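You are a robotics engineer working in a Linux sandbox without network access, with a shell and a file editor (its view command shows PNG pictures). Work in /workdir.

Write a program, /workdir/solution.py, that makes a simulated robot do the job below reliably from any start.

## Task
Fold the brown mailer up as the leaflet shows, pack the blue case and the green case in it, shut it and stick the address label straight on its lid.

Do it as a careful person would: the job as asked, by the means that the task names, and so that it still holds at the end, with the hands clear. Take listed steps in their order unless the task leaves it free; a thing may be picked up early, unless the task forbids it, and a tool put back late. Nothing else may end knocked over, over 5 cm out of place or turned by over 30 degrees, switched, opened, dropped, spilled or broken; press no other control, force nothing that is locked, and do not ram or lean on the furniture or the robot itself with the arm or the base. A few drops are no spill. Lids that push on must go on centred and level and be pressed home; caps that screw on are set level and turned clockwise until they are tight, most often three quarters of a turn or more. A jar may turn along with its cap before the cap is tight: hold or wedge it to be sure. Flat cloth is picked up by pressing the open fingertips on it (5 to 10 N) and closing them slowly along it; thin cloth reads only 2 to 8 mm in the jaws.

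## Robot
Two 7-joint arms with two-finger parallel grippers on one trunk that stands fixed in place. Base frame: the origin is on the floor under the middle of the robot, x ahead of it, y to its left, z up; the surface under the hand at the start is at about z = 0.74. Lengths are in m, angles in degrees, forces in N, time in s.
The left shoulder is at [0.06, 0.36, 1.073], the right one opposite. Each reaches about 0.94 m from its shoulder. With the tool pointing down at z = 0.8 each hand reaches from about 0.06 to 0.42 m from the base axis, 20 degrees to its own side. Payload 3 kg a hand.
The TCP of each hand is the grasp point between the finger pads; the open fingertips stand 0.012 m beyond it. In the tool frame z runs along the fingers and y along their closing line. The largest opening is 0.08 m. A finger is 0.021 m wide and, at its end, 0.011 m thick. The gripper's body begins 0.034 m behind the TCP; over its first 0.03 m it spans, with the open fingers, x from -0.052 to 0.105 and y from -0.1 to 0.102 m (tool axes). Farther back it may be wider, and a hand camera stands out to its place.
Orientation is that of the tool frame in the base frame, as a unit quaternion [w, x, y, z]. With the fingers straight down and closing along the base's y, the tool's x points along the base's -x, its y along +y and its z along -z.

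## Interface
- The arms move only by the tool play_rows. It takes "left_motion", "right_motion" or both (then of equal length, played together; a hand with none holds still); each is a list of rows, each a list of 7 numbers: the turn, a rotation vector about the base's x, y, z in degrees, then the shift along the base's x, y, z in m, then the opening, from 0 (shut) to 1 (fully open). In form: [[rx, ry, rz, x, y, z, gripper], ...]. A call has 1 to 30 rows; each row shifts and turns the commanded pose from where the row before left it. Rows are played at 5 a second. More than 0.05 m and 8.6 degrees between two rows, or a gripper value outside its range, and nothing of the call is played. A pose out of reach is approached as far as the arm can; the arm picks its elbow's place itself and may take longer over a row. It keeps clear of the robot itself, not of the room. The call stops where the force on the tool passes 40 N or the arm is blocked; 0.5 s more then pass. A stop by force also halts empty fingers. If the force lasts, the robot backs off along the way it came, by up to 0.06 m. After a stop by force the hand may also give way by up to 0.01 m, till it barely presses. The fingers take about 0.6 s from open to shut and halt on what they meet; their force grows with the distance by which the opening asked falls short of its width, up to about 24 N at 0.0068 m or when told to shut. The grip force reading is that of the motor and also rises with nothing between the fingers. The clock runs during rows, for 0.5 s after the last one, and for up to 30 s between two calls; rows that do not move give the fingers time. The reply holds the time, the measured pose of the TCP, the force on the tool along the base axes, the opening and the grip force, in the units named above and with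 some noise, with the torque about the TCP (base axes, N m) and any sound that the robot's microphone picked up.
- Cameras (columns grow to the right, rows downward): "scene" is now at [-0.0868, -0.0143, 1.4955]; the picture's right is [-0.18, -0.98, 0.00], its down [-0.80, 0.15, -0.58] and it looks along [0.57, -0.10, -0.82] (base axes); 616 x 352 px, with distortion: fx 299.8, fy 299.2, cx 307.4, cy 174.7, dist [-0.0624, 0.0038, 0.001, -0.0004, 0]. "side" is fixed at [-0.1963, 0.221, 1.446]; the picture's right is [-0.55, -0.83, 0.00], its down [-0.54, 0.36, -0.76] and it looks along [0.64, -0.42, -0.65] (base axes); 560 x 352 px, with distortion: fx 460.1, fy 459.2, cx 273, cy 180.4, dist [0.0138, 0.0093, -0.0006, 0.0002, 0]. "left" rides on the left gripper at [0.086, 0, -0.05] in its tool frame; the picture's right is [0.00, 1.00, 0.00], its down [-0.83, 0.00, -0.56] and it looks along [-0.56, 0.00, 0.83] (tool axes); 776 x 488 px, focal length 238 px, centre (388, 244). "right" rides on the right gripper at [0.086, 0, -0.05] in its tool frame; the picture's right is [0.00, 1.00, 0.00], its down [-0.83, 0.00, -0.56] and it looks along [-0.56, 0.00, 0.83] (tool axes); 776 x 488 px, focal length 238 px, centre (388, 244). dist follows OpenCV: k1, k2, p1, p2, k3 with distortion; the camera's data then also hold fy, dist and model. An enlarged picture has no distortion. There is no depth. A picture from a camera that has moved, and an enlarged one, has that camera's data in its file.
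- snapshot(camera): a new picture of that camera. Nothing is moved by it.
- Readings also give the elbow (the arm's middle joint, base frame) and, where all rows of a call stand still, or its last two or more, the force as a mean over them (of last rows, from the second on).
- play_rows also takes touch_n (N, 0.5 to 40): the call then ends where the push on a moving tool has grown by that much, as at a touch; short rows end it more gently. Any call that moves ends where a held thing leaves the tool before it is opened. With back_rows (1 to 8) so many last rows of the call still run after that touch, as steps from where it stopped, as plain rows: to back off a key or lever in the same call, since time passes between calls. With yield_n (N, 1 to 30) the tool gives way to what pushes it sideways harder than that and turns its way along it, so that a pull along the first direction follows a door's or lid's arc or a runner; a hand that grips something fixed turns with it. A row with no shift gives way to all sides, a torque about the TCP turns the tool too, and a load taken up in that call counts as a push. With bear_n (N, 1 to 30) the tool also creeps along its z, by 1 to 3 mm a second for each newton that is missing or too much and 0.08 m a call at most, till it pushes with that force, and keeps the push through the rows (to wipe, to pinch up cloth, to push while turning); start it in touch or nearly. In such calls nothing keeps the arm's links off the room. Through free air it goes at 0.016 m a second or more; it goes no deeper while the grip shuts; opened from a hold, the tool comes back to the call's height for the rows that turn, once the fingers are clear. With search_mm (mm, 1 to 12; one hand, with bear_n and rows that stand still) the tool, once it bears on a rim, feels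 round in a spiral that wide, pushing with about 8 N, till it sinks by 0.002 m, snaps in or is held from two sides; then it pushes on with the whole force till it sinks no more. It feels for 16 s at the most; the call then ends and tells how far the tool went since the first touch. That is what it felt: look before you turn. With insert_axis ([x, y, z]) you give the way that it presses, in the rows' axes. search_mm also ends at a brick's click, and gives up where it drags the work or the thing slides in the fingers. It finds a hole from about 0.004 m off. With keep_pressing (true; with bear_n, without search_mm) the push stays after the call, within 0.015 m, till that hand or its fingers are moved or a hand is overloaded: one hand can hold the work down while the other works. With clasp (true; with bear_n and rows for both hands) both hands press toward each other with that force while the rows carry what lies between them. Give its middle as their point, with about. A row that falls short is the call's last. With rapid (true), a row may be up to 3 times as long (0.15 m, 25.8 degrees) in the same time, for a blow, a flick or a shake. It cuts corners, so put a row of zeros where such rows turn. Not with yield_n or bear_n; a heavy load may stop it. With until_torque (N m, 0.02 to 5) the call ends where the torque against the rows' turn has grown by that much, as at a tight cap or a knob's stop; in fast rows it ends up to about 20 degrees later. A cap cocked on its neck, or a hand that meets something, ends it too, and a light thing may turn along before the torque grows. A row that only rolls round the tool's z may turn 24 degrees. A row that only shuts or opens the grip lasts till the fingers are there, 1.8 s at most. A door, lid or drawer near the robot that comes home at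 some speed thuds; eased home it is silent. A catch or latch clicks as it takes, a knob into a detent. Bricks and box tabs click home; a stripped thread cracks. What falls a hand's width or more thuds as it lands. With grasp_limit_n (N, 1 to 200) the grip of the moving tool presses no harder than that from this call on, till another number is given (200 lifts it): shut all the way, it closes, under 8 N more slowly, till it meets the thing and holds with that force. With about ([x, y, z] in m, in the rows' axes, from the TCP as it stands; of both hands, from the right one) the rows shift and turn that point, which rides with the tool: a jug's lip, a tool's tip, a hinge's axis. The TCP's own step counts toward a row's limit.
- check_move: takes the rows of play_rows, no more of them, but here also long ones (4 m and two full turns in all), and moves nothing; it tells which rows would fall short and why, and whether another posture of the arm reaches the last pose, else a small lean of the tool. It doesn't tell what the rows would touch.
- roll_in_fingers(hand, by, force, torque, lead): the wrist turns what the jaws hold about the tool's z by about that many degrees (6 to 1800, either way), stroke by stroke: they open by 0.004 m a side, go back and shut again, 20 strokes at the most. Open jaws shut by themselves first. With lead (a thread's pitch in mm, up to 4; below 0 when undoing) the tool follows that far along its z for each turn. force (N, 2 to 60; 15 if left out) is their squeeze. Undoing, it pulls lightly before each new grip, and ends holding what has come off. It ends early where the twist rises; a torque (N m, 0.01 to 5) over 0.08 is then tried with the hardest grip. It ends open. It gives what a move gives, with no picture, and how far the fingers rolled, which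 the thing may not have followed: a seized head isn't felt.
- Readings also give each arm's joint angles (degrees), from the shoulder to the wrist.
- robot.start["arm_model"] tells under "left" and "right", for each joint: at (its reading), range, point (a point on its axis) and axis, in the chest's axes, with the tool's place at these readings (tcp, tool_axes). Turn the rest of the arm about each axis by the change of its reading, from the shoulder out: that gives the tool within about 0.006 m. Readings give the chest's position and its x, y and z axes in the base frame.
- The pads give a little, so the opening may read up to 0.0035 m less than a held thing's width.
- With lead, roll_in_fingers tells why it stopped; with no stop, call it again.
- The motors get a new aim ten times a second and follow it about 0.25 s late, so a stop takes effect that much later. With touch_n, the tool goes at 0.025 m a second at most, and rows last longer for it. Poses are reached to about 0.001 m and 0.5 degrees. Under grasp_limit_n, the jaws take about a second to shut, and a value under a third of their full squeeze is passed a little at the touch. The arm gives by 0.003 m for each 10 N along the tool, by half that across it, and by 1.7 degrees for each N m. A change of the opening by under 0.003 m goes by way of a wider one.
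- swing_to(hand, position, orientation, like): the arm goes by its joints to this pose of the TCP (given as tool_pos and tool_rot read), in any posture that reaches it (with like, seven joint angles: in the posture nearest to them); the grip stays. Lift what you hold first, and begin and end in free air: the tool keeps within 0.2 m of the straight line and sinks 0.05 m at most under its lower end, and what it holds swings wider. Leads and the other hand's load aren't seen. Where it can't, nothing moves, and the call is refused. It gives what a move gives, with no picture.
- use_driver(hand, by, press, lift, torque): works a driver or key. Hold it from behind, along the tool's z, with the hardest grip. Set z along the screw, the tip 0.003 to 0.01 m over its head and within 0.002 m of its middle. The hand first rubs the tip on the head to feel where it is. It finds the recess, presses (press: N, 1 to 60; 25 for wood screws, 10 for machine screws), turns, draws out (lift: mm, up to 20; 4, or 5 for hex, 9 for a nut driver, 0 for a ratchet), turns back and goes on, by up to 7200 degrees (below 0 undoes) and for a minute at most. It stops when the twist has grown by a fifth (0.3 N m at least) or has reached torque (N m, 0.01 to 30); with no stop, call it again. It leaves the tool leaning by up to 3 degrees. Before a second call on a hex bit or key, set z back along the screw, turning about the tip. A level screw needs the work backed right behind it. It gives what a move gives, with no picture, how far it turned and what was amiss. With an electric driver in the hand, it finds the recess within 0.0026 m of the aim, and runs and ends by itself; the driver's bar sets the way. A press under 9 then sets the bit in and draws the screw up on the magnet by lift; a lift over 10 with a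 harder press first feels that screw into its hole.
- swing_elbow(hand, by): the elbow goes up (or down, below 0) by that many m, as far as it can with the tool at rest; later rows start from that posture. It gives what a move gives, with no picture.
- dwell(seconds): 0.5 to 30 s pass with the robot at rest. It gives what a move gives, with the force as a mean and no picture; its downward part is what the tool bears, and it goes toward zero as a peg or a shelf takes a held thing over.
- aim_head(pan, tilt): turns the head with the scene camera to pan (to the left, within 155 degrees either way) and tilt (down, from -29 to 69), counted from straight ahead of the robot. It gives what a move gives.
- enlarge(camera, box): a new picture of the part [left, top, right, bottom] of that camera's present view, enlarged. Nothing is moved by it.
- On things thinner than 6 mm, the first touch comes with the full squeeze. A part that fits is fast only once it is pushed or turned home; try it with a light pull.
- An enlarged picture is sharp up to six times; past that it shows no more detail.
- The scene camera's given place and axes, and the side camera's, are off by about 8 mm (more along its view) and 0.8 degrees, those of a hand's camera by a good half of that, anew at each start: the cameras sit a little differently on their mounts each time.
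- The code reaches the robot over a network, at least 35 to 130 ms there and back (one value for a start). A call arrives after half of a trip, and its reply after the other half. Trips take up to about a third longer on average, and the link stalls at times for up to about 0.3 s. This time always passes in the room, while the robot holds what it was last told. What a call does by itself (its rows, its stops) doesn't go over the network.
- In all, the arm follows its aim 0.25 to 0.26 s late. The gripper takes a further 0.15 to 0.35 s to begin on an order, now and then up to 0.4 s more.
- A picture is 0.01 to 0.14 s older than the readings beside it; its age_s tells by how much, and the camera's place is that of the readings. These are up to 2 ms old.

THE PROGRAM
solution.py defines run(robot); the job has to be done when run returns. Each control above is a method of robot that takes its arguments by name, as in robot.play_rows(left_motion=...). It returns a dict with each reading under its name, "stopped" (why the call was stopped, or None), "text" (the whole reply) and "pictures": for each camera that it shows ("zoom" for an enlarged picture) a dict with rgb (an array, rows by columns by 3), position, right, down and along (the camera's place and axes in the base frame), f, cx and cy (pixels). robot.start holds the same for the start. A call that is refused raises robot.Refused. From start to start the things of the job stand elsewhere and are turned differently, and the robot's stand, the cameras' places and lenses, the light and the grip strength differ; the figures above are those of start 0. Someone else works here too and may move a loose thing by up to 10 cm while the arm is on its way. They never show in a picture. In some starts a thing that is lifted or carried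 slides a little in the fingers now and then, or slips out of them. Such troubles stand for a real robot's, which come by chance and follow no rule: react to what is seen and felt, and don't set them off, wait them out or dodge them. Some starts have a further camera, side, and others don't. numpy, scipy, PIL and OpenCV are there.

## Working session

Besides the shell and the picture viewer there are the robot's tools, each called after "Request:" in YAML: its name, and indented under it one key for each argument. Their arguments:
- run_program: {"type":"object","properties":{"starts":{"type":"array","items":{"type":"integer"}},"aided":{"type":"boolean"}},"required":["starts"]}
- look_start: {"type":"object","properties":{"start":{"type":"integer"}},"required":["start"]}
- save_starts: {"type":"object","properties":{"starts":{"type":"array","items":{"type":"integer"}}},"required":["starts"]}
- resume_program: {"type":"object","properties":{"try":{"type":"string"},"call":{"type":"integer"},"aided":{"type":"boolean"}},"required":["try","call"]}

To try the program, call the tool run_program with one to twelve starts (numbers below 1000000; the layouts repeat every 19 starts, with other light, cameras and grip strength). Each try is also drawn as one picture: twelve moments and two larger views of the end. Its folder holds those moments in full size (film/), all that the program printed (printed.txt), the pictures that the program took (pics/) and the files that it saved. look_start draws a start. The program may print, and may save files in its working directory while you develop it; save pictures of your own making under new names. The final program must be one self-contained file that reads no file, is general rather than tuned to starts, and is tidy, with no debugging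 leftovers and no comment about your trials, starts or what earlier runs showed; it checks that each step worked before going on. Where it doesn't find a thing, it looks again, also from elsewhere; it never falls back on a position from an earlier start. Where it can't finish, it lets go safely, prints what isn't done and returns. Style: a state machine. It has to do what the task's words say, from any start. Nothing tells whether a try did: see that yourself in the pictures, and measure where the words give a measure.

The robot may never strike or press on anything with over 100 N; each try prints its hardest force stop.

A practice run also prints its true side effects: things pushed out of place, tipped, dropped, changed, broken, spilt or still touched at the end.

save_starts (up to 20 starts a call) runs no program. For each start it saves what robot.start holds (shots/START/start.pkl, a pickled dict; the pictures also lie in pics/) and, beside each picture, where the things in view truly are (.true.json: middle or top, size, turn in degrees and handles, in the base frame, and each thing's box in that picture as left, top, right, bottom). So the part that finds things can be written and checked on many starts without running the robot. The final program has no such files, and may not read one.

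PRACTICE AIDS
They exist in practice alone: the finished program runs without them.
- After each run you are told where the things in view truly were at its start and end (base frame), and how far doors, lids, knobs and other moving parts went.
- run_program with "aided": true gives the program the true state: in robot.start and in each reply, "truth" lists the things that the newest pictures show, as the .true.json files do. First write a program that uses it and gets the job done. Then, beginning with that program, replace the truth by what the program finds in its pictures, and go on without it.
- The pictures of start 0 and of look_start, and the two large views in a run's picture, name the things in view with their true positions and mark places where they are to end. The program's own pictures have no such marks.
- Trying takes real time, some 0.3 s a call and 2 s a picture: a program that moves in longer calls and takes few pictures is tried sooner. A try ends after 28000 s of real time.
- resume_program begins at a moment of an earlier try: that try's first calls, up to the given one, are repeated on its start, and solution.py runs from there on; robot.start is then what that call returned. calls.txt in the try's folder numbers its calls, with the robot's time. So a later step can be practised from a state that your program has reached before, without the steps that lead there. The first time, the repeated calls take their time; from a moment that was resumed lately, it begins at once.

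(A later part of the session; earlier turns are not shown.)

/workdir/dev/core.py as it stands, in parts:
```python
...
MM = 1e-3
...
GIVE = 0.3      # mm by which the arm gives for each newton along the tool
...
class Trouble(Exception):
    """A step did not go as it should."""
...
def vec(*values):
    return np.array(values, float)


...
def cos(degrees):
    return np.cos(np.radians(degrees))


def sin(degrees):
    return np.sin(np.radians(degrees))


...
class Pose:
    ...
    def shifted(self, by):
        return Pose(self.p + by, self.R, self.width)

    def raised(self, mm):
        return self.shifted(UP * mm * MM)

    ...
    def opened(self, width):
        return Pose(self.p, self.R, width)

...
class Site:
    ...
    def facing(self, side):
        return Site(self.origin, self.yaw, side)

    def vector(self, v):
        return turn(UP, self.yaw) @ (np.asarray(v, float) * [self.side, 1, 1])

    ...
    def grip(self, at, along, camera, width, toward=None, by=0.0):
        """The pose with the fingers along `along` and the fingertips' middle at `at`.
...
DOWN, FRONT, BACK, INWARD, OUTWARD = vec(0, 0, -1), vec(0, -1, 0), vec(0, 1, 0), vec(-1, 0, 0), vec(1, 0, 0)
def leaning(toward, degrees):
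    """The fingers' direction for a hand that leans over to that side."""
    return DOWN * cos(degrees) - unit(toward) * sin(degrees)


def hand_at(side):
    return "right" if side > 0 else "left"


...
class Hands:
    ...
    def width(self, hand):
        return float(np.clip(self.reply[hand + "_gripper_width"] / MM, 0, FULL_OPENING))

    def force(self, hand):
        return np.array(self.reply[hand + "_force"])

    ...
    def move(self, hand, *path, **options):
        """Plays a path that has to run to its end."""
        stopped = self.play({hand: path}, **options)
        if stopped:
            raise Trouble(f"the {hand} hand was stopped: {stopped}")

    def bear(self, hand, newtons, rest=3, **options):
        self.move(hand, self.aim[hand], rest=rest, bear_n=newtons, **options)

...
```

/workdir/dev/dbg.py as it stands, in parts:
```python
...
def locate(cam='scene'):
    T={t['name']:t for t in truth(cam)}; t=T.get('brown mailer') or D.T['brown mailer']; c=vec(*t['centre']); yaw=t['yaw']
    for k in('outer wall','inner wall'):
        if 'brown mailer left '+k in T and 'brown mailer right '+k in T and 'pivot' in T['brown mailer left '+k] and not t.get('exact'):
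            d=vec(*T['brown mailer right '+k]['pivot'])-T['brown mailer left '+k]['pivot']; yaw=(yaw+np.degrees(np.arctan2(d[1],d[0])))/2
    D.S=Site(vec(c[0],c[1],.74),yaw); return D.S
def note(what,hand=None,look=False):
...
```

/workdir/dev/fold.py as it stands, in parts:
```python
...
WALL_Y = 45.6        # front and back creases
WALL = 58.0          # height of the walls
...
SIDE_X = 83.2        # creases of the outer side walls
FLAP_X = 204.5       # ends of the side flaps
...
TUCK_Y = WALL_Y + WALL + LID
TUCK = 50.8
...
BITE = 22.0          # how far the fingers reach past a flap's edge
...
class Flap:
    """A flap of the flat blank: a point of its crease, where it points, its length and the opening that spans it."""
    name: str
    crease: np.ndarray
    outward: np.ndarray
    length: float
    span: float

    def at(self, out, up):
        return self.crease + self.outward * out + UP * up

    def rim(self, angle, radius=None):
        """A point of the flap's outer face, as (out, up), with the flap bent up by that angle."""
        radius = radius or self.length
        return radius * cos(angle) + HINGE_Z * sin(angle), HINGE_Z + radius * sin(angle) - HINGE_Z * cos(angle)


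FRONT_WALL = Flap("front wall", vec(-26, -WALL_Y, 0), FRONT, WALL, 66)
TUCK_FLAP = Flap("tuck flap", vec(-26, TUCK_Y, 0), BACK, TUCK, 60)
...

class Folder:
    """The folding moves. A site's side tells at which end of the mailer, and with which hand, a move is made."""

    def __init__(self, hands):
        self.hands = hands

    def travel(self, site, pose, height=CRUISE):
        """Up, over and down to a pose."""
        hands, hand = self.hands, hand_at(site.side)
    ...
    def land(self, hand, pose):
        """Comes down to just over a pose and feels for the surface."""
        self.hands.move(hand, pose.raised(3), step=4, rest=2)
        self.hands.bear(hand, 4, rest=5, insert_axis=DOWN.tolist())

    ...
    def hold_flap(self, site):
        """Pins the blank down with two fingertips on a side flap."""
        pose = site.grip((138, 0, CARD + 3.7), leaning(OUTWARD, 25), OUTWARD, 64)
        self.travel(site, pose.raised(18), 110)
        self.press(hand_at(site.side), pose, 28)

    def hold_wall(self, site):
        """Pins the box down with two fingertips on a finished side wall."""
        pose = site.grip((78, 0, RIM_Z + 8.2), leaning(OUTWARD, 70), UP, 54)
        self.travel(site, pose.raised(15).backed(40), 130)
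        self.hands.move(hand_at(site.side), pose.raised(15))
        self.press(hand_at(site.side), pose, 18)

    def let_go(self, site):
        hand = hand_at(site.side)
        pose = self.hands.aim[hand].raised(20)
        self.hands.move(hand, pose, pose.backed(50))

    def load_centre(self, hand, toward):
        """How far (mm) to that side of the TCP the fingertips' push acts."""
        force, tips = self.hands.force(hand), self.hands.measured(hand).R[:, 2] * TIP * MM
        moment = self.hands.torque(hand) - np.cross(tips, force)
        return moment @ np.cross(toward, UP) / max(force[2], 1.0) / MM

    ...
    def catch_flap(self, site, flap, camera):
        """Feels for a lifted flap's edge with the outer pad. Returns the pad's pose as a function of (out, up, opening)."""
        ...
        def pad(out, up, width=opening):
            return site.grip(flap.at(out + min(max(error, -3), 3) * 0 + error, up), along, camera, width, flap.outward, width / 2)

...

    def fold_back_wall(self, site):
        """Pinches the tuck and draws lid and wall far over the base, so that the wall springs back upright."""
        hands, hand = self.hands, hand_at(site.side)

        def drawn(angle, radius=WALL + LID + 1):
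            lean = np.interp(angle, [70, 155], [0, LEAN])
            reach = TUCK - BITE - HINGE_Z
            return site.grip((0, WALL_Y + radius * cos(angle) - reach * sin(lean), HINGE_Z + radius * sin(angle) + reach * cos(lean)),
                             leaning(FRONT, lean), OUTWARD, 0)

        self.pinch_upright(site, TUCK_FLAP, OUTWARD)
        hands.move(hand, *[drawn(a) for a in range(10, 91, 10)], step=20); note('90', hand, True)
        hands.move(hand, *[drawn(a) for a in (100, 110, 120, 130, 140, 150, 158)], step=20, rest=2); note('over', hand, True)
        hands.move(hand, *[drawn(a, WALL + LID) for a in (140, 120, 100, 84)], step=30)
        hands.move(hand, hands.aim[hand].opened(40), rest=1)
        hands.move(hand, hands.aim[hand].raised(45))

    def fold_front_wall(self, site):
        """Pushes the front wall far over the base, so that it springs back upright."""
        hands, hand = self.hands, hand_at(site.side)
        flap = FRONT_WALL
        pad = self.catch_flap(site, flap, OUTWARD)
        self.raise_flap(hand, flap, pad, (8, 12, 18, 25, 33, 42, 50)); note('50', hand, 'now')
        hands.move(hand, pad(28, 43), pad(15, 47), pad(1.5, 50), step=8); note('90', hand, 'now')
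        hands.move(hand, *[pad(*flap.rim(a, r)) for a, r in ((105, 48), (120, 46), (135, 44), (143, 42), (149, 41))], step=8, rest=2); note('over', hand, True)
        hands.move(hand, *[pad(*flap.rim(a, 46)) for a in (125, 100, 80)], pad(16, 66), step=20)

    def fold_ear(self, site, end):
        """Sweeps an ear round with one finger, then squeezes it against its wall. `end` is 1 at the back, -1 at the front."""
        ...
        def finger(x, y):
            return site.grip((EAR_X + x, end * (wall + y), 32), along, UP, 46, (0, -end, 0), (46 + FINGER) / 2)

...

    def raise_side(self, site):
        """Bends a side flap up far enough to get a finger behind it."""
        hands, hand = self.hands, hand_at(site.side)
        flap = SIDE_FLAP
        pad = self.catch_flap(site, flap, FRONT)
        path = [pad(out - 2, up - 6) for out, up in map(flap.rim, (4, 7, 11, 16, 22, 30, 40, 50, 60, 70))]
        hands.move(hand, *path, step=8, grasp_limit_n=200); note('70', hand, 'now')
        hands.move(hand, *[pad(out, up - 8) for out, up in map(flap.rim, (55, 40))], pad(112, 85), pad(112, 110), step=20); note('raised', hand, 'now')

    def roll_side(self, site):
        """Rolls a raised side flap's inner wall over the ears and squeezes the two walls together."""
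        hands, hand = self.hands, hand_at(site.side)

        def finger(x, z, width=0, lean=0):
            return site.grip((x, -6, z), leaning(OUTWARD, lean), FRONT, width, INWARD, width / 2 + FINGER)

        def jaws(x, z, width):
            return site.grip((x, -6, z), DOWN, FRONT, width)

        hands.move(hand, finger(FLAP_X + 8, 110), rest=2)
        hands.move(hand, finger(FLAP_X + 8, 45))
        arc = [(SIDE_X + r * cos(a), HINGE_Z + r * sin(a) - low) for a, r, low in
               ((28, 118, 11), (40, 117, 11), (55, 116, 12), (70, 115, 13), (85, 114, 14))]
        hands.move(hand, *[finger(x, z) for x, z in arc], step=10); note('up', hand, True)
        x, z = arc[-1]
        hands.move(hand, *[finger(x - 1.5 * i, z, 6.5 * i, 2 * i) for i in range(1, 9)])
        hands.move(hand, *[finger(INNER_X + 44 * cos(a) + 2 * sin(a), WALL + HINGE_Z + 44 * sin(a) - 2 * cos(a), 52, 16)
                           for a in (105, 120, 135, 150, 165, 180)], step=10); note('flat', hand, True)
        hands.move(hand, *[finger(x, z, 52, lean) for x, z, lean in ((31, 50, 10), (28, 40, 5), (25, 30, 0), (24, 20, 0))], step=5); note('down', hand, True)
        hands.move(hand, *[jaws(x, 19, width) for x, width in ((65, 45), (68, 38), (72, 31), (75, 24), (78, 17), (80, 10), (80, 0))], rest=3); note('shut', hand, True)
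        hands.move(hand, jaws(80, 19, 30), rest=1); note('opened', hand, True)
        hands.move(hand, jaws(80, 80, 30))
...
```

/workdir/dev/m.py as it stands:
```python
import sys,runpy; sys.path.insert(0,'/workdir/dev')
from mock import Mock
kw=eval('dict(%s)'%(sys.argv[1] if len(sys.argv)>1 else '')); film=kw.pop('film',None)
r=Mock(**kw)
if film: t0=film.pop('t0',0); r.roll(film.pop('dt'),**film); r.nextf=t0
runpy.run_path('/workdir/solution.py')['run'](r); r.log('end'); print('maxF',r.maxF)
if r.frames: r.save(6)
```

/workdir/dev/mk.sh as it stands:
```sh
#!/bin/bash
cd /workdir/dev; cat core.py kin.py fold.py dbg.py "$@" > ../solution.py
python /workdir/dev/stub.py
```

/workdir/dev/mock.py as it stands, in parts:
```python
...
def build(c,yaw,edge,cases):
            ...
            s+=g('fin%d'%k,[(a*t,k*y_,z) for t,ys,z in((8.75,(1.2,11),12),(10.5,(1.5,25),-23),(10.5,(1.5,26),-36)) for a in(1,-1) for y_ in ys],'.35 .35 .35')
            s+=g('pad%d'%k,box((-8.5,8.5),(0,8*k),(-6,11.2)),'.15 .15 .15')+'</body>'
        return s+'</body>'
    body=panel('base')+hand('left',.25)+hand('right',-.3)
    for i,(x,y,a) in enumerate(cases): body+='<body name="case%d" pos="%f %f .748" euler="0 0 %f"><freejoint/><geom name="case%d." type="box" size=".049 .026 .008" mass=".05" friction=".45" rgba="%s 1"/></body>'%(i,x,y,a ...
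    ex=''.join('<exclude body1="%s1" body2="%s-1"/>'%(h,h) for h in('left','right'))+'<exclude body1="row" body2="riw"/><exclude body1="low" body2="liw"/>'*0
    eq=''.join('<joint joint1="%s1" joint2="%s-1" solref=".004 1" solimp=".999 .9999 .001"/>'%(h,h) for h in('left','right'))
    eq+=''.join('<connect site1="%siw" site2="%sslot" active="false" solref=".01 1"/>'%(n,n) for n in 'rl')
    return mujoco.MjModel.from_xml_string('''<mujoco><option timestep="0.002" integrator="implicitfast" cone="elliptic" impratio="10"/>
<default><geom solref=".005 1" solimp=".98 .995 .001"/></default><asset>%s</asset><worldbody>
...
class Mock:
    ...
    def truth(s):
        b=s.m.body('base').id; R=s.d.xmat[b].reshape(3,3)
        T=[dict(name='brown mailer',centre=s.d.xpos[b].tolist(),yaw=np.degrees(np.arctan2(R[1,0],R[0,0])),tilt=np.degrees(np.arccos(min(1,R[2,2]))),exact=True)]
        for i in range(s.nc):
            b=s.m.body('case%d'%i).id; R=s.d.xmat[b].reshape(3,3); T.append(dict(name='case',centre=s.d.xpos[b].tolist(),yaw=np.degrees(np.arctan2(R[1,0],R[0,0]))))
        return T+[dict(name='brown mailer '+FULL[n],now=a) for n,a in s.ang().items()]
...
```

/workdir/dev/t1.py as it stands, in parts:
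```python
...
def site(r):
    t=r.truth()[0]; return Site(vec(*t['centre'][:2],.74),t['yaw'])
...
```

Request:
run_program:
  starts: [8]
  aided: true

```text
start 8: the program ran to its end; ended at 184 s after 136 calls; force stops 0; side effects: order box left roll is still touched; picture: runs/036_start8/film.png
truly, at the start (base frame, m): brown mailer middle [0.528, -0.121, 0.741], turned -104.0 degrees; case middle [0.734, 0.2, 0.748], turned 80.0 degrees; brown mailer inside top [0.532, -0.122, 0.743], turned -104.0 degrees; case middle [0.669, 0.064, 0.748], turned -111.0 degrees; address label middle [0.65, -0.473, 0.815], turned -63.0 degrees; brown mailer left inner wall middle [0.571, 0.051, 0.741], turned to -0.0 degrees (shut 90.0, open 0.0); guide pin middle [0.54, 0.315, 0.792], turned -90.0 degrees; brown mailer left wall top middle [0.563, 0.02, 0.741], turned to -0.0 degrees (shut 90.0, open 0.0); small black plate middle [0.655, 0.325, 0.76], turned -90.0 degrees; guide pin middle [0.49, 0.315, 0.792], turned -90.0 degrees; brown mailer left outer wall middle [0.555, -0.011, 0.741], turned to -0.0 degrees (shut 90.0, open 0.0); brown mailer left back ear middle [0.623, -0.042, 0.741], turned to 0.0 degrees (shut 90.0, open 0.0); pin block middle [0.515, 0.315, 0.752], turned -90.0 degrees; brown mailer right inner wall middle [0.486, -0.292, 0.741], turned to -0.0 degrees (shut 90.0, open 0.0); brown mailer right wall top middle [0.494, -0.261, 0.741], turned to -0.0 degrees (shut 90.0, open 0.0); brown mailer right back ear middle [0.575, -0.235, 0.741], turned to 0.0 degrees (shut 90.0, open 0.0)
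truly, at the end (base frame, m): brown mailer middle [0.531, -0.12, 0.742], turned -104.0 degrees; case middle [0.734, 0.2, 0.748], turned 80.0 degrees; brown mailer inside top [0.534, -0.121, 0.743], turned -104.0 degrees; case middle [0.669, 0.064, 0.748], turned -111.0 degrees; address label middle [0.65, -0.473, 0.815], turned -63.0 degrees; brown mailer left wall top middle [0.566, 0.02, 0.741], turned to -1.2 degrees (shut 90.0, open 0.0); brown mailer left outer wall middle [0.558, -0.011, 0.742], turned to -0.1 degrees (shut 90.0, open 0.0); brown mailer left inner wall middle [0.574, 0.051, 0.741], turned to 1.5 degrees (shut 90.0, open 0.0); brown mailer tuck flap middle [0.74, -0.173, 0.743], turned to 0.3 degrees (shut 90.0, open 0.0); brown mailer left back ear middle [0.626, -0.042, 0.742], turned to -0.0 degrees (shut 90.0, open 0.0); brown mailer left front ear middle [0.484, -0.006, 0.742], turned to 0.0 degrees (shut 90.0, open 0.0); brown mailer lid middle [0.673, -0.156, 0.742], turned to 0.6 degrees (shut 90.0, open 0.0); brown mailer left lid wing middle [0.696, -0.066, 0.742], turned to -0.0 degrees (shut 90.0, open 0.0); brown mailer front wall middle [0.459, -0.102, 0.742], turned to 1.1 degrees (shut 90.0, open 0.0); brown mailer back wall middle [0.603, -0.138, 0.742], turned to -0.1 degrees (shut 90.0, open 0.0); brown mailer right lid wing middle [0.65, -0.246, 0.742], turned to 0.1 degrees (shut 90.0, open 0.0)
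truly, parts that move: brown mailer left inner wall turns from 90 (shut) to 0 (open) degrees: -0 at the start, -0 to 1.2 on the way, 1.2 at the end; brown mailer left wall top turns from 90 (shut) to 0 (open) degrees: -0 at the start, -0 to -0 on the way, -0 at the end; brown mailer left outer wall turns from 90 (shut) to 0 (open) degrees: -0 at the start, -0 to -0 on the way, -0 at the end; brown mailer left back ear turns from 90 (shut) to 0 (open) degrees: 0 at the start, 0 to 0 on the way, 0 at the end; brown mailer right inner wall turns from 90 (shut) to 0 (open) degrees: -0 at the start, -0 to -0 on the way, -0 at the end; brown mailer right wall top turns from 90 (shut) to 0 (open) degrees: -0 at the start, -0 to -0 on the way, -0 at the end; brown mailer right back ear turns from 90 (shut) to 0 (open) degrees: 0 at the start, 0 to 0 on the way, 0 at the end; brown mailer left front ear turns from 90 (shut) to 0 (open) degrees: -0 at the start, -0 to -0 on the way, -0 at the end
5.4 up10.7 w78.6 F2.8/0.5           t=65  | lwt=-1 riw=2 liw=2 rwt=3 row=4 @[0. 0. 2.] 0 0
travel   t=72 r p[217.1  -0.5  72.9] e[-1.4 -0.5  0.9] F[ 0.1 -0.8  0.8] T[-1.2 -3.4  4. ] w30.0 q[  2  12   2 152  -1  16 -71] elbow[ 21. -35. 137.] 
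["right joints allow a turn about the tool's z of: [240.0, -190.0]"]
inner side 4 z12.9 in3.4 up-0.2 w29.9 F3.9/0.0 -> in4.3 up11.3 w30.0 F2.6/0.1           t=82  | lwt=-1 liw=2 riw=3 rwt=3 row=4 @[0. 0. 2.] 0 0
holder   t=84 l p[-143.3    1.3   17.3] e[-2.9  3.9  8.8] F[-4.1 -2.6 26.7] T[-40.5  17.7 -10. ] w64.1 
FAIL grip it found no way there; nothing moved
FAIL grip it found no way there; nothing moved
FAIL pad it found no way there; nothing moved
travel   t=98 r p[ -25.7 -117.4   73. ] e[0.3 0.2 1. ] F[-0.2 -0.3 -0.6] T[-1.2  0.7 -1. ] w29.4 q[ 39  17   0 143   0  20  52] elbow[ 20. -25. 135.] 
["right joints allow a turn about the tool's z of: [110.0, -310.0]"]
front side 4 z12.6 in3.7 up-0.7 w29.7 F3.2/0.4 -> in7.8 up11.8 w29.7 F2.3/-2.3           t=108  | liw=2 fw=1 @[-0.  1.  2.] 0 0
holder   t=110 l p[-144.     1.8   17.5] e[-2.7  4.7  9. ] F[-1.4 -1.7 26.3] T[-32.7  15.5   3. ] w64.1 
travel   t=116 r p[-25.3 209.   72. ] e[0.7 0.3 0. ] F[0.5 0.8 0.3] T[ 2.4  2.7 -3. ] w77.7 q[ 15  50   3  82   0  51 -59] elbow[ 34. -27. 122.] 
tuck  grip 3 z13.1 in-2.7 up1.6 w63.2 F4.3/1.4 -> in0.1 up13.1 w41.0 F0.2/0.9           t=132  | lwt=-1 liw=2 fw=1 @[ 0. -1.  2.] -0 0
travel   t=136 r p[-27.3 209.4  31.7] e[-1.3  0.7 -0.9] F[-0.4 -0.3  1.5] T[ 3.2 -0.2  2. ] w78.1 q[ 16  54   1  81   0  48 -59] elbow[ 35. -27. 119.] 
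tuck  grip 5 z14.5 in-2.8 up-1.1 w61.5 F6.6/-0.3 -> in-1.8 up11.2 w61.5 F5.8/0.8           t=149  | lwt=-1 liw=2 lid=2 bw=2 fw=1 @[ 0. -1.  2.] -1 0
travel   t=153 r p[-26.4 208.7  33.1] e[-0.4  0.   0.5] F[-0.3  0.1 -0.1] T[-1.  -0.2 -1. ] w77.5 q[ 16  54   2  81   0  48 -59] elbow[ 35. -27. 119.] 
tuck  pad 4 z15.5 in4.0 up-2.3 w77.6 F3.4/0.7 -> in4.4 up11.1 w77.7 F4.0/0.2           t=164  | lwt=-1 liw=2 lid=2 bw=2 fw=1 @[0. 0. 2.] 0 0
travel   t=171 r p[-25.9 255.7  72.1] e[ 0.1 -0.3  0.1] F[ 0.3  0.1 -0.3] T[ 1.   0.2 -2. ] w30.0 q[  12   56    6   71   -6   53 -148] elbow[ 36. -29. 118.] 
["right joints allow a turn about the tool's z of: [280.0, -70.0]"]
tuck  side 4 z12.2 in3.2 up0.0 w29.9 F3.6/0.6 -> in2.9 up11.4 w29.9 F6.0/-1.0           t=182  | lwt=-1 liw=2 lid=2 bw=2 fw=1 @[0. 0. 2.] 0 0
holder   t=184 l p[-141.7    2.1   18.4] e[-0.1  3.9  9.9] F[-1.2 -2.6 27.8] T[-31.   12.9 -10. ] w64.1
```

```bash
cd /workdir; cut -c1-260 runs/036_start8/printed.txt
```

```text
travel   t=6 l p[-141.8    0.5  121.9] e[ 1.3  0.5 -0.1] F[ 0.1 -0.1 -0.3] T[-2.4 -2.7  0. ] w64.0 q[  23   26    8  118   37   35 -104] elbow[ 26.  27. 132.] 
hold     t=13 l p[-142.3    0.6   17.3] e[0.7 0.6 8.8] F[-1.6 -8.4 29.2] T[-25.4  15.3  -1. ] w64.1 
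travel   t=17 r p[171.  -24.7  72.9] e[-0.1 -0.7  0.9] F[0.2 0.  0.2] T[0.7 1.2 0. ] w80.0 q[ 13  11  -1 154  13  14  14] elbow[ 20. -33. 137.] 
inner grip 3 z14.8 in-0.9 up-0.7 w61.9 F5.1/0.3 -> in-0.2 up11.5 w58.5 F0.3/0.5           t=32  | lwt=-1 liw=1 @[-1. -0.  2.] 0 0
travel   t=36 r p[171.3 -24.6  32.9] e[ 0.1 -0.6  0.3] F[ 0.8  0.5 -0.5] T[-1.5  9.9  0. ] w77.8 q[ 17  19  -2 151  24   9   5] elbow[ 24. -31. 135.] 
inner grip 5 z13.3 in-3.4 up0.2 w60.2 F6.6/0.1 -> in-3.0 up13.2 w54.0 F8.1/1.7           t=51  | lwt=-1 riw=7 liw=2 rwt=6 @[-1. -0.  2.] 0 0
travel   t=54 r p[172.  -23.2  30.3] e[ 0.9  0.8 -2.3] F[-0.2 -0.  -0.5] T[1.7 1.5 0. ] w78.1 q[ 17  20  -3 151  24   9   6] elbow[ 24. -31. 134.] 
inner pad 4 z15.2 in4.0 up-0.5 w78.9 F5.1/0.6 -> in5.4 up10.7 w78.6 F2.8/0.5           t=65  | lwt=-1 riw=2 liw=2 rwt=3 row=4 @[0. 0. 2.] 0 0
travel   t=72 r p[217.1  -0.5  72.9] e[-1.4 -0.5  0.9] F[ 0.1 -0.8  0.8] T[-1.2 -3.4  4. ] w30.0 q[  2  12   2 152  -1  16 -71] elbow[ 21. -35. 137.] 
["right joints allow a turn about the tool's z of: [240.0, -190.0]"]
inner side 4 z12.9 in3.4 up-0.2 w29.9 F3.9/0.0 -> in4.3 up11.3 w30.0 F2.6/0.1           t=82  | lwt=-1 liw=2 riw=3 rwt=3 row=4 @[0. 0. 2.] 0 0
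holder   t=84 l p[-143.3    1.3   17.3] e[-2.9  3.9  8.8] F[-4.1 -2.6 26.7] T[-40.5  17.7 -10. ] w64.1 
FAIL grip it found no way there; nothing moved
FAIL grip it found no way there; nothing moved
FAIL pad it found no way there; nothing moved
travel   t=98 r p[ -25.7 -117.4   73. ] e[0.3 0.2 1. ] F[-0.2 -0.3 -0.6] T[-1.2  0.7 -1. ] w29.4 q[ 39  17   0 143   0  20  52] elbow[ 20. -25. 135.] 
["right joints allow a turn about the tool's z of: [110.0, -310.0]"]
front side 4 z12.6 in3.7 up-0.7 w29.7 F3.2/0.4 -> in7.8 up11.8 w29.7 F2.3/-2.3           t=108  | liw=2 fw=1 @[-0.  1.  2.] 0 0
holder   t=110 l p[-144.     1.8   17.5] e[-2.7  4.7  9. ] F[-1.4 -1.7 26.3] T[-32.7  15.5   3. ] w64.1 
travel   t=116 r p[-25.3 209.   72. ] e[0.7 0.3 0. ] F[0.5 0.8 0.3] T[ 2.4  2.7 -3. ] w77.7 q[ 15  50   3  82   0  51 -59] elbow[ 34. -27. 122.] 
tuck  grip 3 z13.1 in-2.7 up1.6 w63.2 F4.3/1.4 -> in0.1 up13.1 w41.0 F0.2/0.9           t=132  | lwt=-1 liw=2 fw=1 @[ 0. -1.  2.] -0 0
travel   t=136 r p[-27.3 209.4  31.7] e[-1.3  0.7 -0.9] F[-0.4 -0.3  1.5] T[ 3.2 -0.2  2. ] w78.1 q[ 16  54   1  81   0  48 -59] elbow[ 35. -27. 119.] 
tuck  grip 5 z14.5 in-2.8 up-1.1 w61.5 F6.6/-0.3 -> in-1.8 up11.2 w61.5 F5.8/0.8           t=149  | lwt=-1 liw=2 lid=2 bw=2 fw=1 @[ 0. -1.  2.] -1 0
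travel   t=153 r p[-26.4 208.7  33.1] e[-0.4  0.   0.5] F[-0.3  0.1 -0.1] T[-1.  -0.2 -1. ] w77.5 q[ 16  54   2  81   0  48 -59] elbow[ 35. -27. 119.] 
tuck  pad 4 z15.5 in4.0 up-2.3 w77.6 F3.4/0.7 -> in4.4 up11.1 w77.7 F4.0/0.2           t=164  | lwt=-1 liw=2 lid=2 bw=2 fw=1 @[0. 0. 2.] 0 0
travel   t=171 r p[-25.9 255.7  72.1] e[ 0.1 -0.3  0.1] F[ 0.3  0.1 -0.3] T[ 1.   0.2 -2. ] w30.0 q[  12   56    6   71   -6   53 -148] elbow[ 36. -29. 118.] 
["right joints allow a turn about the tool's z of: [280.0, -70.0]"]
tuck  side 4 z12.2 in3.2 up0.0 w29.9 F3.6/0.6 -> in2.9 up11.4 w29.9 F6.0/-1.0           t=182  | lwt=-1 liw=2 lid=2 bw=2 fw=1 @[0. 0. 2.] 0 0
holder   t=184 l p[-141.7    2.1   18.4] e[-0.1  3.9  9.9] F[-1.2 -2.6 27.8] T[-31.   12.9 -10. ] w64.1 
```

```bash
cd /workdir
python - <<'E'
s=open('dev/fold.py').read()
a=s.index("FRONT_WALL = Flap"); b=s.index("class Folder")
s=s[:a]+'''FRONT_WALL = Flap("front wall", vec(26, -WALL_Y, 0), FRONT, WALL)
TUCK_FLAP = Flap("tuck flap", vec(-20, TUCK_Y, 0), BACK, TUCK)
SIDE_FLAP = Flap("side flap", vec(SIDE_X, 0, 0), OUTWARD, FLAP_X - SIDE_X)


'''+s[b:]
s=s.replace("    span: float\n","").replace(", its length and the opening that spans it."," and its length.").replace("a point of its crease, where it points and","a point of its crease, where it points and")
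a=s.index("    def load_centre"); b=s.index("    def fold_back_wall")
s=s[:a]+'''    def catch_edge(self, site, flap, pose, newtons):
        """Sets a fingertip on the table beside a flat flap and pushes it against the flap's edge.

        Returns the hand's pose as a function of where (out, up) that edge is to be.
        """
        hands, hand = self.hands, hand_at(site.side)
        outward = site.vector(flap.outward)
        self.travel(site, pose.raised(18), 90)
        self.land(hand, pose); note('landed', hand)
        hands.move(hand, hands.aim[hand].raised(GIVE * hands.force(hand)[2]), rest=1)
        hands.bear(hand, newtons, rest=10, insert_axis=(-outward).tolist()); note('caught', hand)
        start = hands.aim[hand]
        if (pose.p - start.p) @ outward > 20 * MM:
            raise Trouble(f"the edge of the {flap.name} was not met")
        return lambda out, up: start.shifted(outward * (out - flap.length) * MM).raised(up)

    def stand_flap(self, site, flap, camera):
        """Bends a flat flap up by its edge, takes it again with more of the pad, and stands it nearly upright."""
        hands, hand = self.hands, hand_at(site.side)
        outward, length = site.vector(flap.outward), flap.length
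        pose = site.grip(flap.at(length + 6, 0.6), leaning(flap.outward, 3), camera, 78, flap.outward, 39)
        edge = self.catch_edge(site, flap, pose, 6)
        hands.move(hand, *[edge(length * cos(a) - a / 40, length * sin(a)) for a in (3, 7, 12, 18, 25, 32, 39, 45)], step=5); note('45', hand, 'now')
        hands.move(hand, edge(length * cos(32) + 4, length * sin(32)), edge(length + 10, 20), edge(length + 10, 4), step=10); note('set', hand, 'now')
        hands.move(hand, *[edge(length * cos(a) + 1, length * sin(a) - 12) for a in (16, 22, 30, 40, 50)], edge(length / 2, length - 20), step=6, rest=1); note('60', hand, 'now')
        if hands.force(hand) @ outward < 1.2:
            raise Trouble(f"the {flap.name} slipped off the finger")
        return lambda out, up: edge(out + 3, up)

    def pinch_upright(self, site, flap, camera):
        """Stands a flap up, against the other hand's hold, and pinches it."""
        hands, hand = self.hands, hand_at(site.side)
        self.stand_flap(site, flap, camera)
        pose = site.grip(flap.at(0, flap.length - BITE), DOWN, camera, 12)
        outward = site.vector(flap.outward) * MM
        hands.move(hand, *[pose.opened(width).shifted(outward * out) for out, width in ((-10, 66), (-8, 54), (-6, 42), (-4, 30), (-2, 20), (0, 12))])
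        hands.move(hand, pose.opened(0), rest=1); note('pinch', hand, 'now')
        if not 0.5 < hands.width(hand) < 5:
            raise Trouble(f"the {flap.name} is not between the fingers")

'''+s[b:]
s=s.replace("return site.grip((0, WALL_Y + radius","return site.grip((TUCK_FLAP.crease[0], WALL_Y + radius")
a=s.index("        pad = self.catch_flap(site, flap, OUTWARD)"); b=s.index("        hands.move(hand, *[pad(*flap.rim(a, r))")
s=s[:a]+'''        pad = self.stand_flap(site, flap, OUTWARD)
        hands.move(hand, pad(15, 46), pad(1.5, 50), step=8); note('90', hand, 'now')
'''+s[b:]
a=s.index("    def raise_side"); b=s.index("    def roll_side")
s=s[:a]+'''    def raise_side(self, site):
        """Bends a flat side flap up by its edge, far enough to get a finger behind it."""
        hands, hand = self.hands, hand_at(site.side)
        flap = SIDE_FLAP
        edge = self.catch_edge(site, flap, site.grip(flap.at(flap.length + 15, 0), DOWN, INWARD, 30), 4)
        path = [edge(r * cos(a), r * sin(a)) for a, r in ((1.5, 121), (4, 120.5), (8, 119.5), (14, 118), (22, 117), (32, 116), (44, 115), (56, 114), (68, 113))]
        hands.move(hand, *path, step=8); note('68', hand, 'now')
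        hands.move(hand, edge(65, 95), edge(95, 75), edge(120, 70), edge(120, 110), step=20); note('raised', hand, 'now')

'''+s[b:]
s=s.replace("        hands.move(hand, finger(FLAP_X + 8, 110), rest=2)\n        hands.move(hand, finger(FLAP_X + 8, 45))\n","        self.travel(site, finger(FLAP_X + 4, 45), 110)\n")
open('dev/fold.py','w').write(s)
E
cat > dev/e19.py <<'E'
def here(side=1): truth('right' if side>0 else 'left'); return locate('scene').facing(side)
def tries(H,f,side,n=3):
    for k in range(n):
        try: return f(here(side))
        except Trouble as e:
            print('RETRY',str(e)[:120]); h=hand_at(side); H.move(h,H.aim[h].raised(50))
    raise Trouble('gave up')
def main(H,F,S):
    F.hold_flap(here(-1))
    tries(H,F.fold_front_wall,1); note('FRONT','right',True)
    tries(H,F.fold_back_wall,1); note('BACK','right',True)
    F.fold_ear(here(),-1); note('EAR','right',True)
    F.fold_ear(here(),1); note('EAR','right',True)
    F.let_go(S.facing(-1)); F.hold_flap(here(1))
    F.fold_ear(here(-1),-1); note('EAR','left',True)
    F.fold_ear(here(-1),1); note('EAR','left',True)
    F.raise_side(here(-1)); F.roll_side(here(-1)); note('SIDE','left',True)
    F.let_go(S.facing(1)); F.hold_wall(here(-1))
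    F.raise_side(here(1)); F.roll_side(here(1)); note('SIDE','right',True)
E
dev/mk.sh e19.py; time python dev/m.py "c=(.5,0),yaw=-90,edge=.3"
```

```text
stub ok 25 ["TROUBLE gave up ['']"]
45         t=21 fw=4(22) | at 6.2 -0.0 z0.1 yaw2.2 tilt0  | Lfin-lwt:17 Rfin-table:2 Rpad-fw:4 Lfin-liw:1
set        t=23 fw=4 | at 6.1 -0.1 z0.1 yaw2.2 tilt0  | Lfin-lwt:13 Lfin-liw:1
60         t=26 fw=4 | at 6.0 -0.1 z0.1 yaw2.2 tilt0  | Lfin-lwt:13 Lfin-liw:1
RETRY the front wall slipped off the finger
45         t=38 fw=36 low=2 lwt=2 lw=2 | at 14.6 0.7 z9.1 yaw5.2 tilt5  | Lfin-lwt:13 Lfin-liw:13 Rfin-table:2 Rpad-fw:4
set        t=40 fw=14(36) | at 15.4 0.3 z0.1 yaw5.5 tilt0  | Rpad-fw:4 Lfin-lwt:13 Lfin-liw:14
60         t=43 fw=14 | at 15.3 0.3 z0.1 yaw5.5 tilt0  | Lfin-lwt:13 Lfin-liw:13
RETRY the front wall slipped off the finger
45         t=55 fw=37 low=3 lwt=4 lw=2 | at 24.2 1.1 z15.1 yaw8.8 tilt7  | Lfin-lwt:13 Lfin-liw:14 Rfin-table:2 Rpad-fw:4 Lfin-low:8
set        t=57 fw=14(37) | at 24.9 -0.0 z0.0 yaw9.0 tilt0  | Rpad-fw:3 Lfin-low:8 Lfin-lwt:11 Lfin-liw:14
60         t=60 fw=14 | at 24.7 -0.2 z0.0 yaw8.9 tilt0  | Lfin-low:5 Lfin-lwt:11 Lfin-liw:13
RETRY the front wall slipped off the finger
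TROUBLE gave up ['']
trouble    t=61 fw=14 | at 24.7 -0.2 z0.0 yaw8.9 tilt0  | Lfin-low:4 Lfin-lwt:11 Lfin-liw:13
end        t=61 fw=14 | at 24.7 -0.2 z0.0 yaw8.9 tilt0  | 
maxF 28.695820130183595
real	0m35.142s
user	0m34.945s
sys	0m0.199s
```

```bash
cd /workdir; sed -i 's/cone="elliptic" impratio="10"/cone="elliptic" impratio="100"/' dev/mock.py; python - <<'E'
s=open('dev/fold.py').read()
a=s.index("    def catch_edge"); b=s.index("    def pinch_upright")
s=s[:a]+'''    def meet_edge(self, site, flap, newtons, angle=0):
        """Pushes sideways against a flap's edge. Returns the hand's pose as a function of where (out, up) that edge is to be."""
        hands, hand = self.hands, hand_at(site.side)
        outward, before = site.vector(flap.outward), hands.aim[hand]
        hands.bear(hand, newtons, rest=10, insert_axis=(-outward).tolist()); note('met', hand)
        start = hands.aim[hand]
        if (before.p - start.p) @ outward > 24 * MM:
            raise Trouble(f"the edge of the {flap.name} was not met")
        return lambda out, up: start.shifted(outward * (out - flap.length * cos(angle)) * MM).raised(up - flap.length * sin(angle))

    def catch_edge(self, site, flap, pose, newtons):
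        """Sets a fingertip on the table beside a flat flap and pushes it against the flap's edge."""
        hands, hand = self.hands, hand_at(site.side)
        self.travel(site, pose.raised(18), 90)
        self.land(hand, pose); note('landed', hand)
        hands.move(hand, hands.aim[hand].raised(GIVE * hands.force(hand)[2]), rest=1)
        return self.meet_edge(site, flap, newtons)

    def stand_flap(self, site, flap, camera):
        """Bends a flat flap up by its edge, takes it again with more of the pad, and stands it nearly upright."""
        hands, hand = self.hands, hand_at(site.side)
        outward, length = site.vector(flap.outward), flap.length
        pose = site.grip(flap.at(length + 6, 0.6), leaning(flap.outward, 3), camera, 78, flap.outward, 39)
        edge = self.catch_edge(site, flap, pose, 6)
        hands.move(hand, *[edge(length * cos(a) - a / 30, length * sin(a)) for a in (3, 7, 12, 18, 25, 32, 39, 45)], step=5); note('45', hand, 'now')
        if hands.force(hand) @ outward < 1.2:
            raise Trouble(f"the {flap.name} slipped off the finger")
        hands.move(hand, edge(length * cos(32) + 4, length * sin(32)), edge(length + 10, 20), edge(length + 10, 4), step=10); note('set', hand, 'now')
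        edge = self.meet_edge(site, flap, 4, 15)
        hands.move(hand, *[edge(length * cos(a) - 1, length * sin(a)) for a in (22, 30, 40, 50)], edge(length / 2, length - 9), step=6, rest=1); note('60', hand, 'now')
        if hands.force(hand) @ outward < 1.2:
            raise Trouble(f"the {flap.name} slipped off the finger")
        return lambda out, up: edge(out, up + length * sin(15) - 4)

'''+s[b:]
open('dev/fold.py','w').write(s)
E
dev/mk.sh e19.py; time python dev/m.py "c=(.5,0),yaw=-90,edge=.3"
```

```text
stub ok 25 ["TROUBLE gave up ['']"]
45         t=21 fw=45 | at 2.6 0.3 z0.0 yaw0.9 tilt0  | Lfin-lwt:14 Rfin-table:2 Rpad-fw:4
set        t=23 fw=18(45) | at 2.4 0.3 z0.0 yaw0.8 tilt0  | Rpad-fw:4 Lfin-lwt:18
60         t=28 fw=53 | at 4.3 0.2 z0.0 yaw1.5 tilt0  | Lfin-lwt:14 Rpad-fw:5
90         t=30 fw=83 | at 4.7 0.2 z0.1 yaw1.7 tilt0  | Rpad-fw:5 Lfin-lwt:13
over       t=32 fw=138 rfe=-4 lfe=-4 | at 4.8 0.2 z-0.0 yaw1.7 tilt0  | Rpad-fw:7 Lfin-lwt:14 Rfin-fw:2
FRONT      t=34 fw=76(138) | at 5.7 0.0 z0.1 yaw2.1 tilt0  | Rfin-fw:2 Rpad-fw:6 Lfin-lwt:14
45         t=46 fw=76 tuck=46 | at 4.1 0.2 z0.2 yaw1.6 tilt0  | Lfin-lwt:14 Rfin-table:2 Rpad-tuck:7 Rfin-tuck:1
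set        t=47 fw=76 tuck=19(46) | at 4.2 0.2 z0.0 yaw1.6 tilt0  | Rfin-tuck:1 Rpad-tuck:5 Lfin-lwt:14
60         t=53 fw=76 tuck=56 | at 3.7 0.2 z0.2 yaw1.5 tilt0  | Lfin-lwt:14 Rpad-tuck:5
pinch      t=55 fw=76 tuck=87 | at 3.5 0.2 z0.2 yaw1.4 tilt0  | Rfin-tuck:3 Rpad-tuck:12 Lfin-lwt:14
90         t=59 fw=76 bw=80 lid=12 tuck=5(87) low=-2 | at 3.6 0.0 z0.8 yaw1.5 tilt0  | Rpad-tuck:14 Lfin-lwt:14
over       t=63 fw=64(76) bw=138 lid=31 tuck=-60(5) rbe=-4 lbe=-4 lw=-2(4) | at 4.2 -0.3 z0.2 yaw1.7 tilt0  | Rpad-tuck:17 Lfin-lwt:14 Lblo-lw:4
BACK       t=67 fw=76 bw=75(138) lid=10(31) tuck=-17(2) lw=8(27) | at 4.5 -0.3 z0.0 yaw1.8 tilt0  | Rpad-tuck:15 Lfin-lwt:16 Lblo-lw:14
swept      t=74 fw=80(96) bw=75 lid=10 tuck=-17 rfe=128 lw=8 | at 6.4 0.0 z1.2 yaw2.5 tilt1  | Lfin-lwt:15 Rfin-rfe:6 Lfin-liw:3 Rpad-rfe:2
squeezed   t=78 fw=80 bw=75 lid=10 tuck=-17 rfe=162 lw=8 | at 5.8 0.1 z-0.0 yaw2.3 tilt0  | Rfin-rfe:1 Rpad-rfe:5 Lfin-lwt:14 Lfin-liw:3 Rpad-fw:6
EAR        t=81 fw=76 bw=75 lid=10 tuck=-17 rfe=92(162) lw=8 | at 5.7 0.1 z0.0 yaw2.2 tilt0  | Rpad-fw:2 Rpad-rfe:3 Lfin-lwt:14 Lfin-liw:2 Rfin-rfe:1
swept      t=86 fw=76 bw=80(96) lid=10 tuck=-17 rfe=92 rbe=128 lw=8 | at 3.6 0.3 z0.5 yaw1.4 tilt0  | Lfin-lwt:14 Lfin-liw:2 Rfin-rbe:7 Rpad-rbe:2
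squeezed   t=89 fw=76 bw=81 lid=10 tuck=-17 rfe=92 rbe=161 rw=0(8) lw=8 | at 5.0 0.5 z0.0 yaw2.0 tilt0  | Rfin-rbe:0 Rpad-rbe:5 Lfin-lwt:14 Rbod-rw:2 Rpad-bw:7
EAR        t=92 fw=76 bw=75 lid=10 tuck=-17 rfe=92 rbe=92(161) lw=8 | at 5.0 0.5 z0.0 yaw2.0 tilt0  | Rpad-bw:1 Lfin-lwt:14 Rpad-rbe:4 Rfin-rbe:2
swept      t=109 fw=81(93) bw=75 lid=10 tuck=-17 rfe=92 rbe=92 lfe=127 lw=8 | at 6.1 0.5 z0.9 yaw1.5 tilt1  | Lfin-lwt:13 Rfin-rwt:14 Lfin-lfe:5 Lpad-lfe:2
squeezed   t=112 fw=81 bw=75 lid=10 tuck=-17 rfe=92 rbe=92 lfe=162 lw=8 | at 5.9 0.5 z-0.0 yaw1.6 tilt0  | Lfin-lfe:1 Lpad-lfe:5 Rfin-rwt:14 Lpad-fw:6
EAR        t=115 fw=76 bw=75 lid=10 tuck=-17 rfe=92 rbe=92 lfe=93(162) lw=8 | at 5.8 0.5 z0.1 yaw1.7 tilt0  | Lpad-fw:2 Lpad-lfe:3 Rfin-rwt:14 Lfin-lfe:1
swept      t=120 fw=76 bw=80(93) lid=10 tuck=-17 rfe=92 rbe=92 lfe=93 lbe=127 lw=8 | at 4.9 0.5 z0.2 yaw2.0 tilt0  | Rfin-rwt:14 Lfin-lbe:5 Lpad-lbe:2
squeezed   t=124 fw=76 bw=82 lid=10 tuck=-17 rfe=92 rbe=92 lfe=93 lbe=162 lw=8(14) | at 5.5 0.4 z-0.0 yaw1.7 tilt0  | Lfin-lbe:1 Lpad-lbe:5 Rfin-rwt:16 Lbod-lw:2 Lpad-bw:6
EAR        t=126 fw=76 bw=75(82) lid=10 tuck=-17 rfe=92 rbe=92 lfe=93 lbe=92(162) lw=8 | at 5.6 0.4 z0.1 yaw1.7 tilt0  | Lpad-bw:0 Rfin-rwt:14 Lpad-lbe:2 Lfin-lbe:1
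68         t=141 fw=76 bw=75 lid=10 tuck=-17 rfe=92 rbe=92 lfe=93 lbe=92 low=44 lwt=27 liw=23 lw=8 | at 5.6 0.4 z0.0 yaw1.7 tilt0  | Rfin-rwt:14 Lfin-table:1 Lfin-liw:1
raised     t=143 fw=76 bw=75 lid=10 tuck=-17 rfe=92 rbe=92 lfe=93 lbe=92 low=17(44) lwt=8(27) liw=5(23) lw=8 | at 5.6 0.4 z0.1 yaw1.7 tilt0  | Rfin-rwt:14 Lfin-liw:0
up         t=149 fw=76 bw=75 lid=10 tuck=-17 rfe=92 rbe=92 lfe=93 lbe=92 low=51 lwt=38 liw=32 lw=8 | at 5.6 0.4 z0.0 yaw1.7 tilt0  | Rfin-rwt:14 Lfin-liw:2
flat       t=154 fw=76 bw=75 lid=10 tuck=-17 rfe=92 rbe=92 lfe=93 lbe=92 low=22(51) lwt=75 liw=66 lw=8 | at 5.6 0.3 z0.1 yaw1.7 tilt0  | Rfin-rwt:14 Lfin-liw:1 Lpad-liw:8
down       t=156 fw=76 bw=75 lid=10 tuck=-17 rfe=92 rbe=92 lfe=97(104) lbe=96(104) low=15(22) lwt=98 liw=71 lw=8 | at 5.6 0.3 z0.1 yaw1.7 tilt0  | Rfin-rwt:13 Lfin-liw:2
shut       t=159 fw=77 bw=75 lid=10 tuck=-17 rfe=92 rbe=92 lfe=91(98) lbe=92 low=9(17) lwt=87(98) liw=83 lw=8 | at 5.5 0.4 z0.2 yaw1.8 tilt0  | Rfin-rwt:14 Lfin-liw:2 Lpad-lfe:10
opened     t=160 fw=76 bw=75 lid=10 tuck=-17 rfe=92 rbe=92 row=-2 lfe=93 lbe=92 low=4(13) lwt=88 liw=80 lw=8 | at 5.5 0.4 z0.5 yaw1.8 tilt0  | Rfin-rwt:13 Lfin-liw:1
SIDE       t=161 fw=76 bw=75 lid=10 tuck=-17 rfe=92 rbe=92 lfe=93 lbe=92 low=28 lwt=57(88) liw=47(80) lw=8 | at 5.5 0.4 z0.0 yaw1.7 tilt0  | Rfin-rwt:14 Lfin-liw:1 Lpad-liw:0
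68         t=186 fw=73 bw=73 lid=10 tuck=-17 rfe=92 rbe=92 lfe=115 lbe=110 low=-0(28) lwt=63 liw=66 lw=8 | at 7.0 -4.8 z0.1 yaw1.5 tilt0  | Rfin-rwt:12 Lfin-liw:3 Lbod-lw:0 Lfin-lfe:2 Lfin-lbe:2 Rfin-table:1
raised     t=188 fw=73 bw=73 lid=10 tuck=-17 rfe=92 rbe=92 lfe=115 lbe=110 lwt=63 liw=66 lw=8 | at 7.0 -4.8 z0.1 yaw1.5 tilt0  | Lfin-lfe:1 Lfin-lbe:1 Lfin-liw:2
up         t=194 fw=73 bw=73 lid=10 tuck=-17 rfe=92 rbe=92 lfe=115 lbe=110 lwt=63 liw=66 lw=8 | at 7.0 -4.7 z0.1 yaw1.5 tilt0  | Lfin-lfe:1 Lfin-lbe:1 Lfin-liw:2
flat       t=199 fw=73 bw=73 lid=10 tuck=-17 rfe=92 rbe=92 lfe=116 lbe=110 lwt=63 liw=66 lw=8 | at 7.1 -4.6 z0.1 yaw1.5 tilt0  | Lfin-lfe:1 Lfin-lbe:1 Lfin-liw:2
down       t=201 fw=73 bw=73 lid=10 tuck=-17 rfe=92 rbe=92 lfe=115 lbe=110 lwt=63 liw=66 lw=8 | at 7.1 -4.6 z0.1 yaw1.5 tilt0  | Lfin-lfe:1 Lfin-lbe:1 Lfin-liw:2
shut       t=204 fw=73 bw=73 lid=10 tuck=-17 rfe=90 rbe=92 lfe=116 lbe=110 lwt=63 liw=66 lw=8 | at 7.1 -4.5 z0.1 yaw1.5 tilt0  | Lfin-lfe:1 Lfin-lbe:1 Lfin-liw:2 Rpad-rfe:9
opened     t=205 fw=73 bw=73 lid=10 tuck=-17 rfe=92 rbe=92 lfe=116 lbe=110 lwt=63 liw=66 lw=8 | at 7.1 -4.5 z0.1 yaw1.5 tilt0  | Lfin-lfe:1 Lfin-lbe:1 Lfin-liw:2
SIDE       t=206 fw=73 bw=73 lid=10 tuck=-17 rfe=92 rbe=92 lfe=116 lbe=110 lwt=63 liw=66 lw=8 | at 7.1 -4.5 z0.1 yaw1.5 tilt0  | Lfin-lfe:1 Lfin-lbe:1 Lfin-liw:2
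end        t=206 fw=73 bw=73 lid=10 tuck=-17 rfe=92 rbe=92 lfe=116 lbe=110 lwt=63 liw=66 lw=8 | at 7.1 -4.5 z0.1 yaw1.5 tilt0  | 
maxF 28.50265146873708
real	1m58.558s
user	1m58.049s
sys	0m0.132s
```

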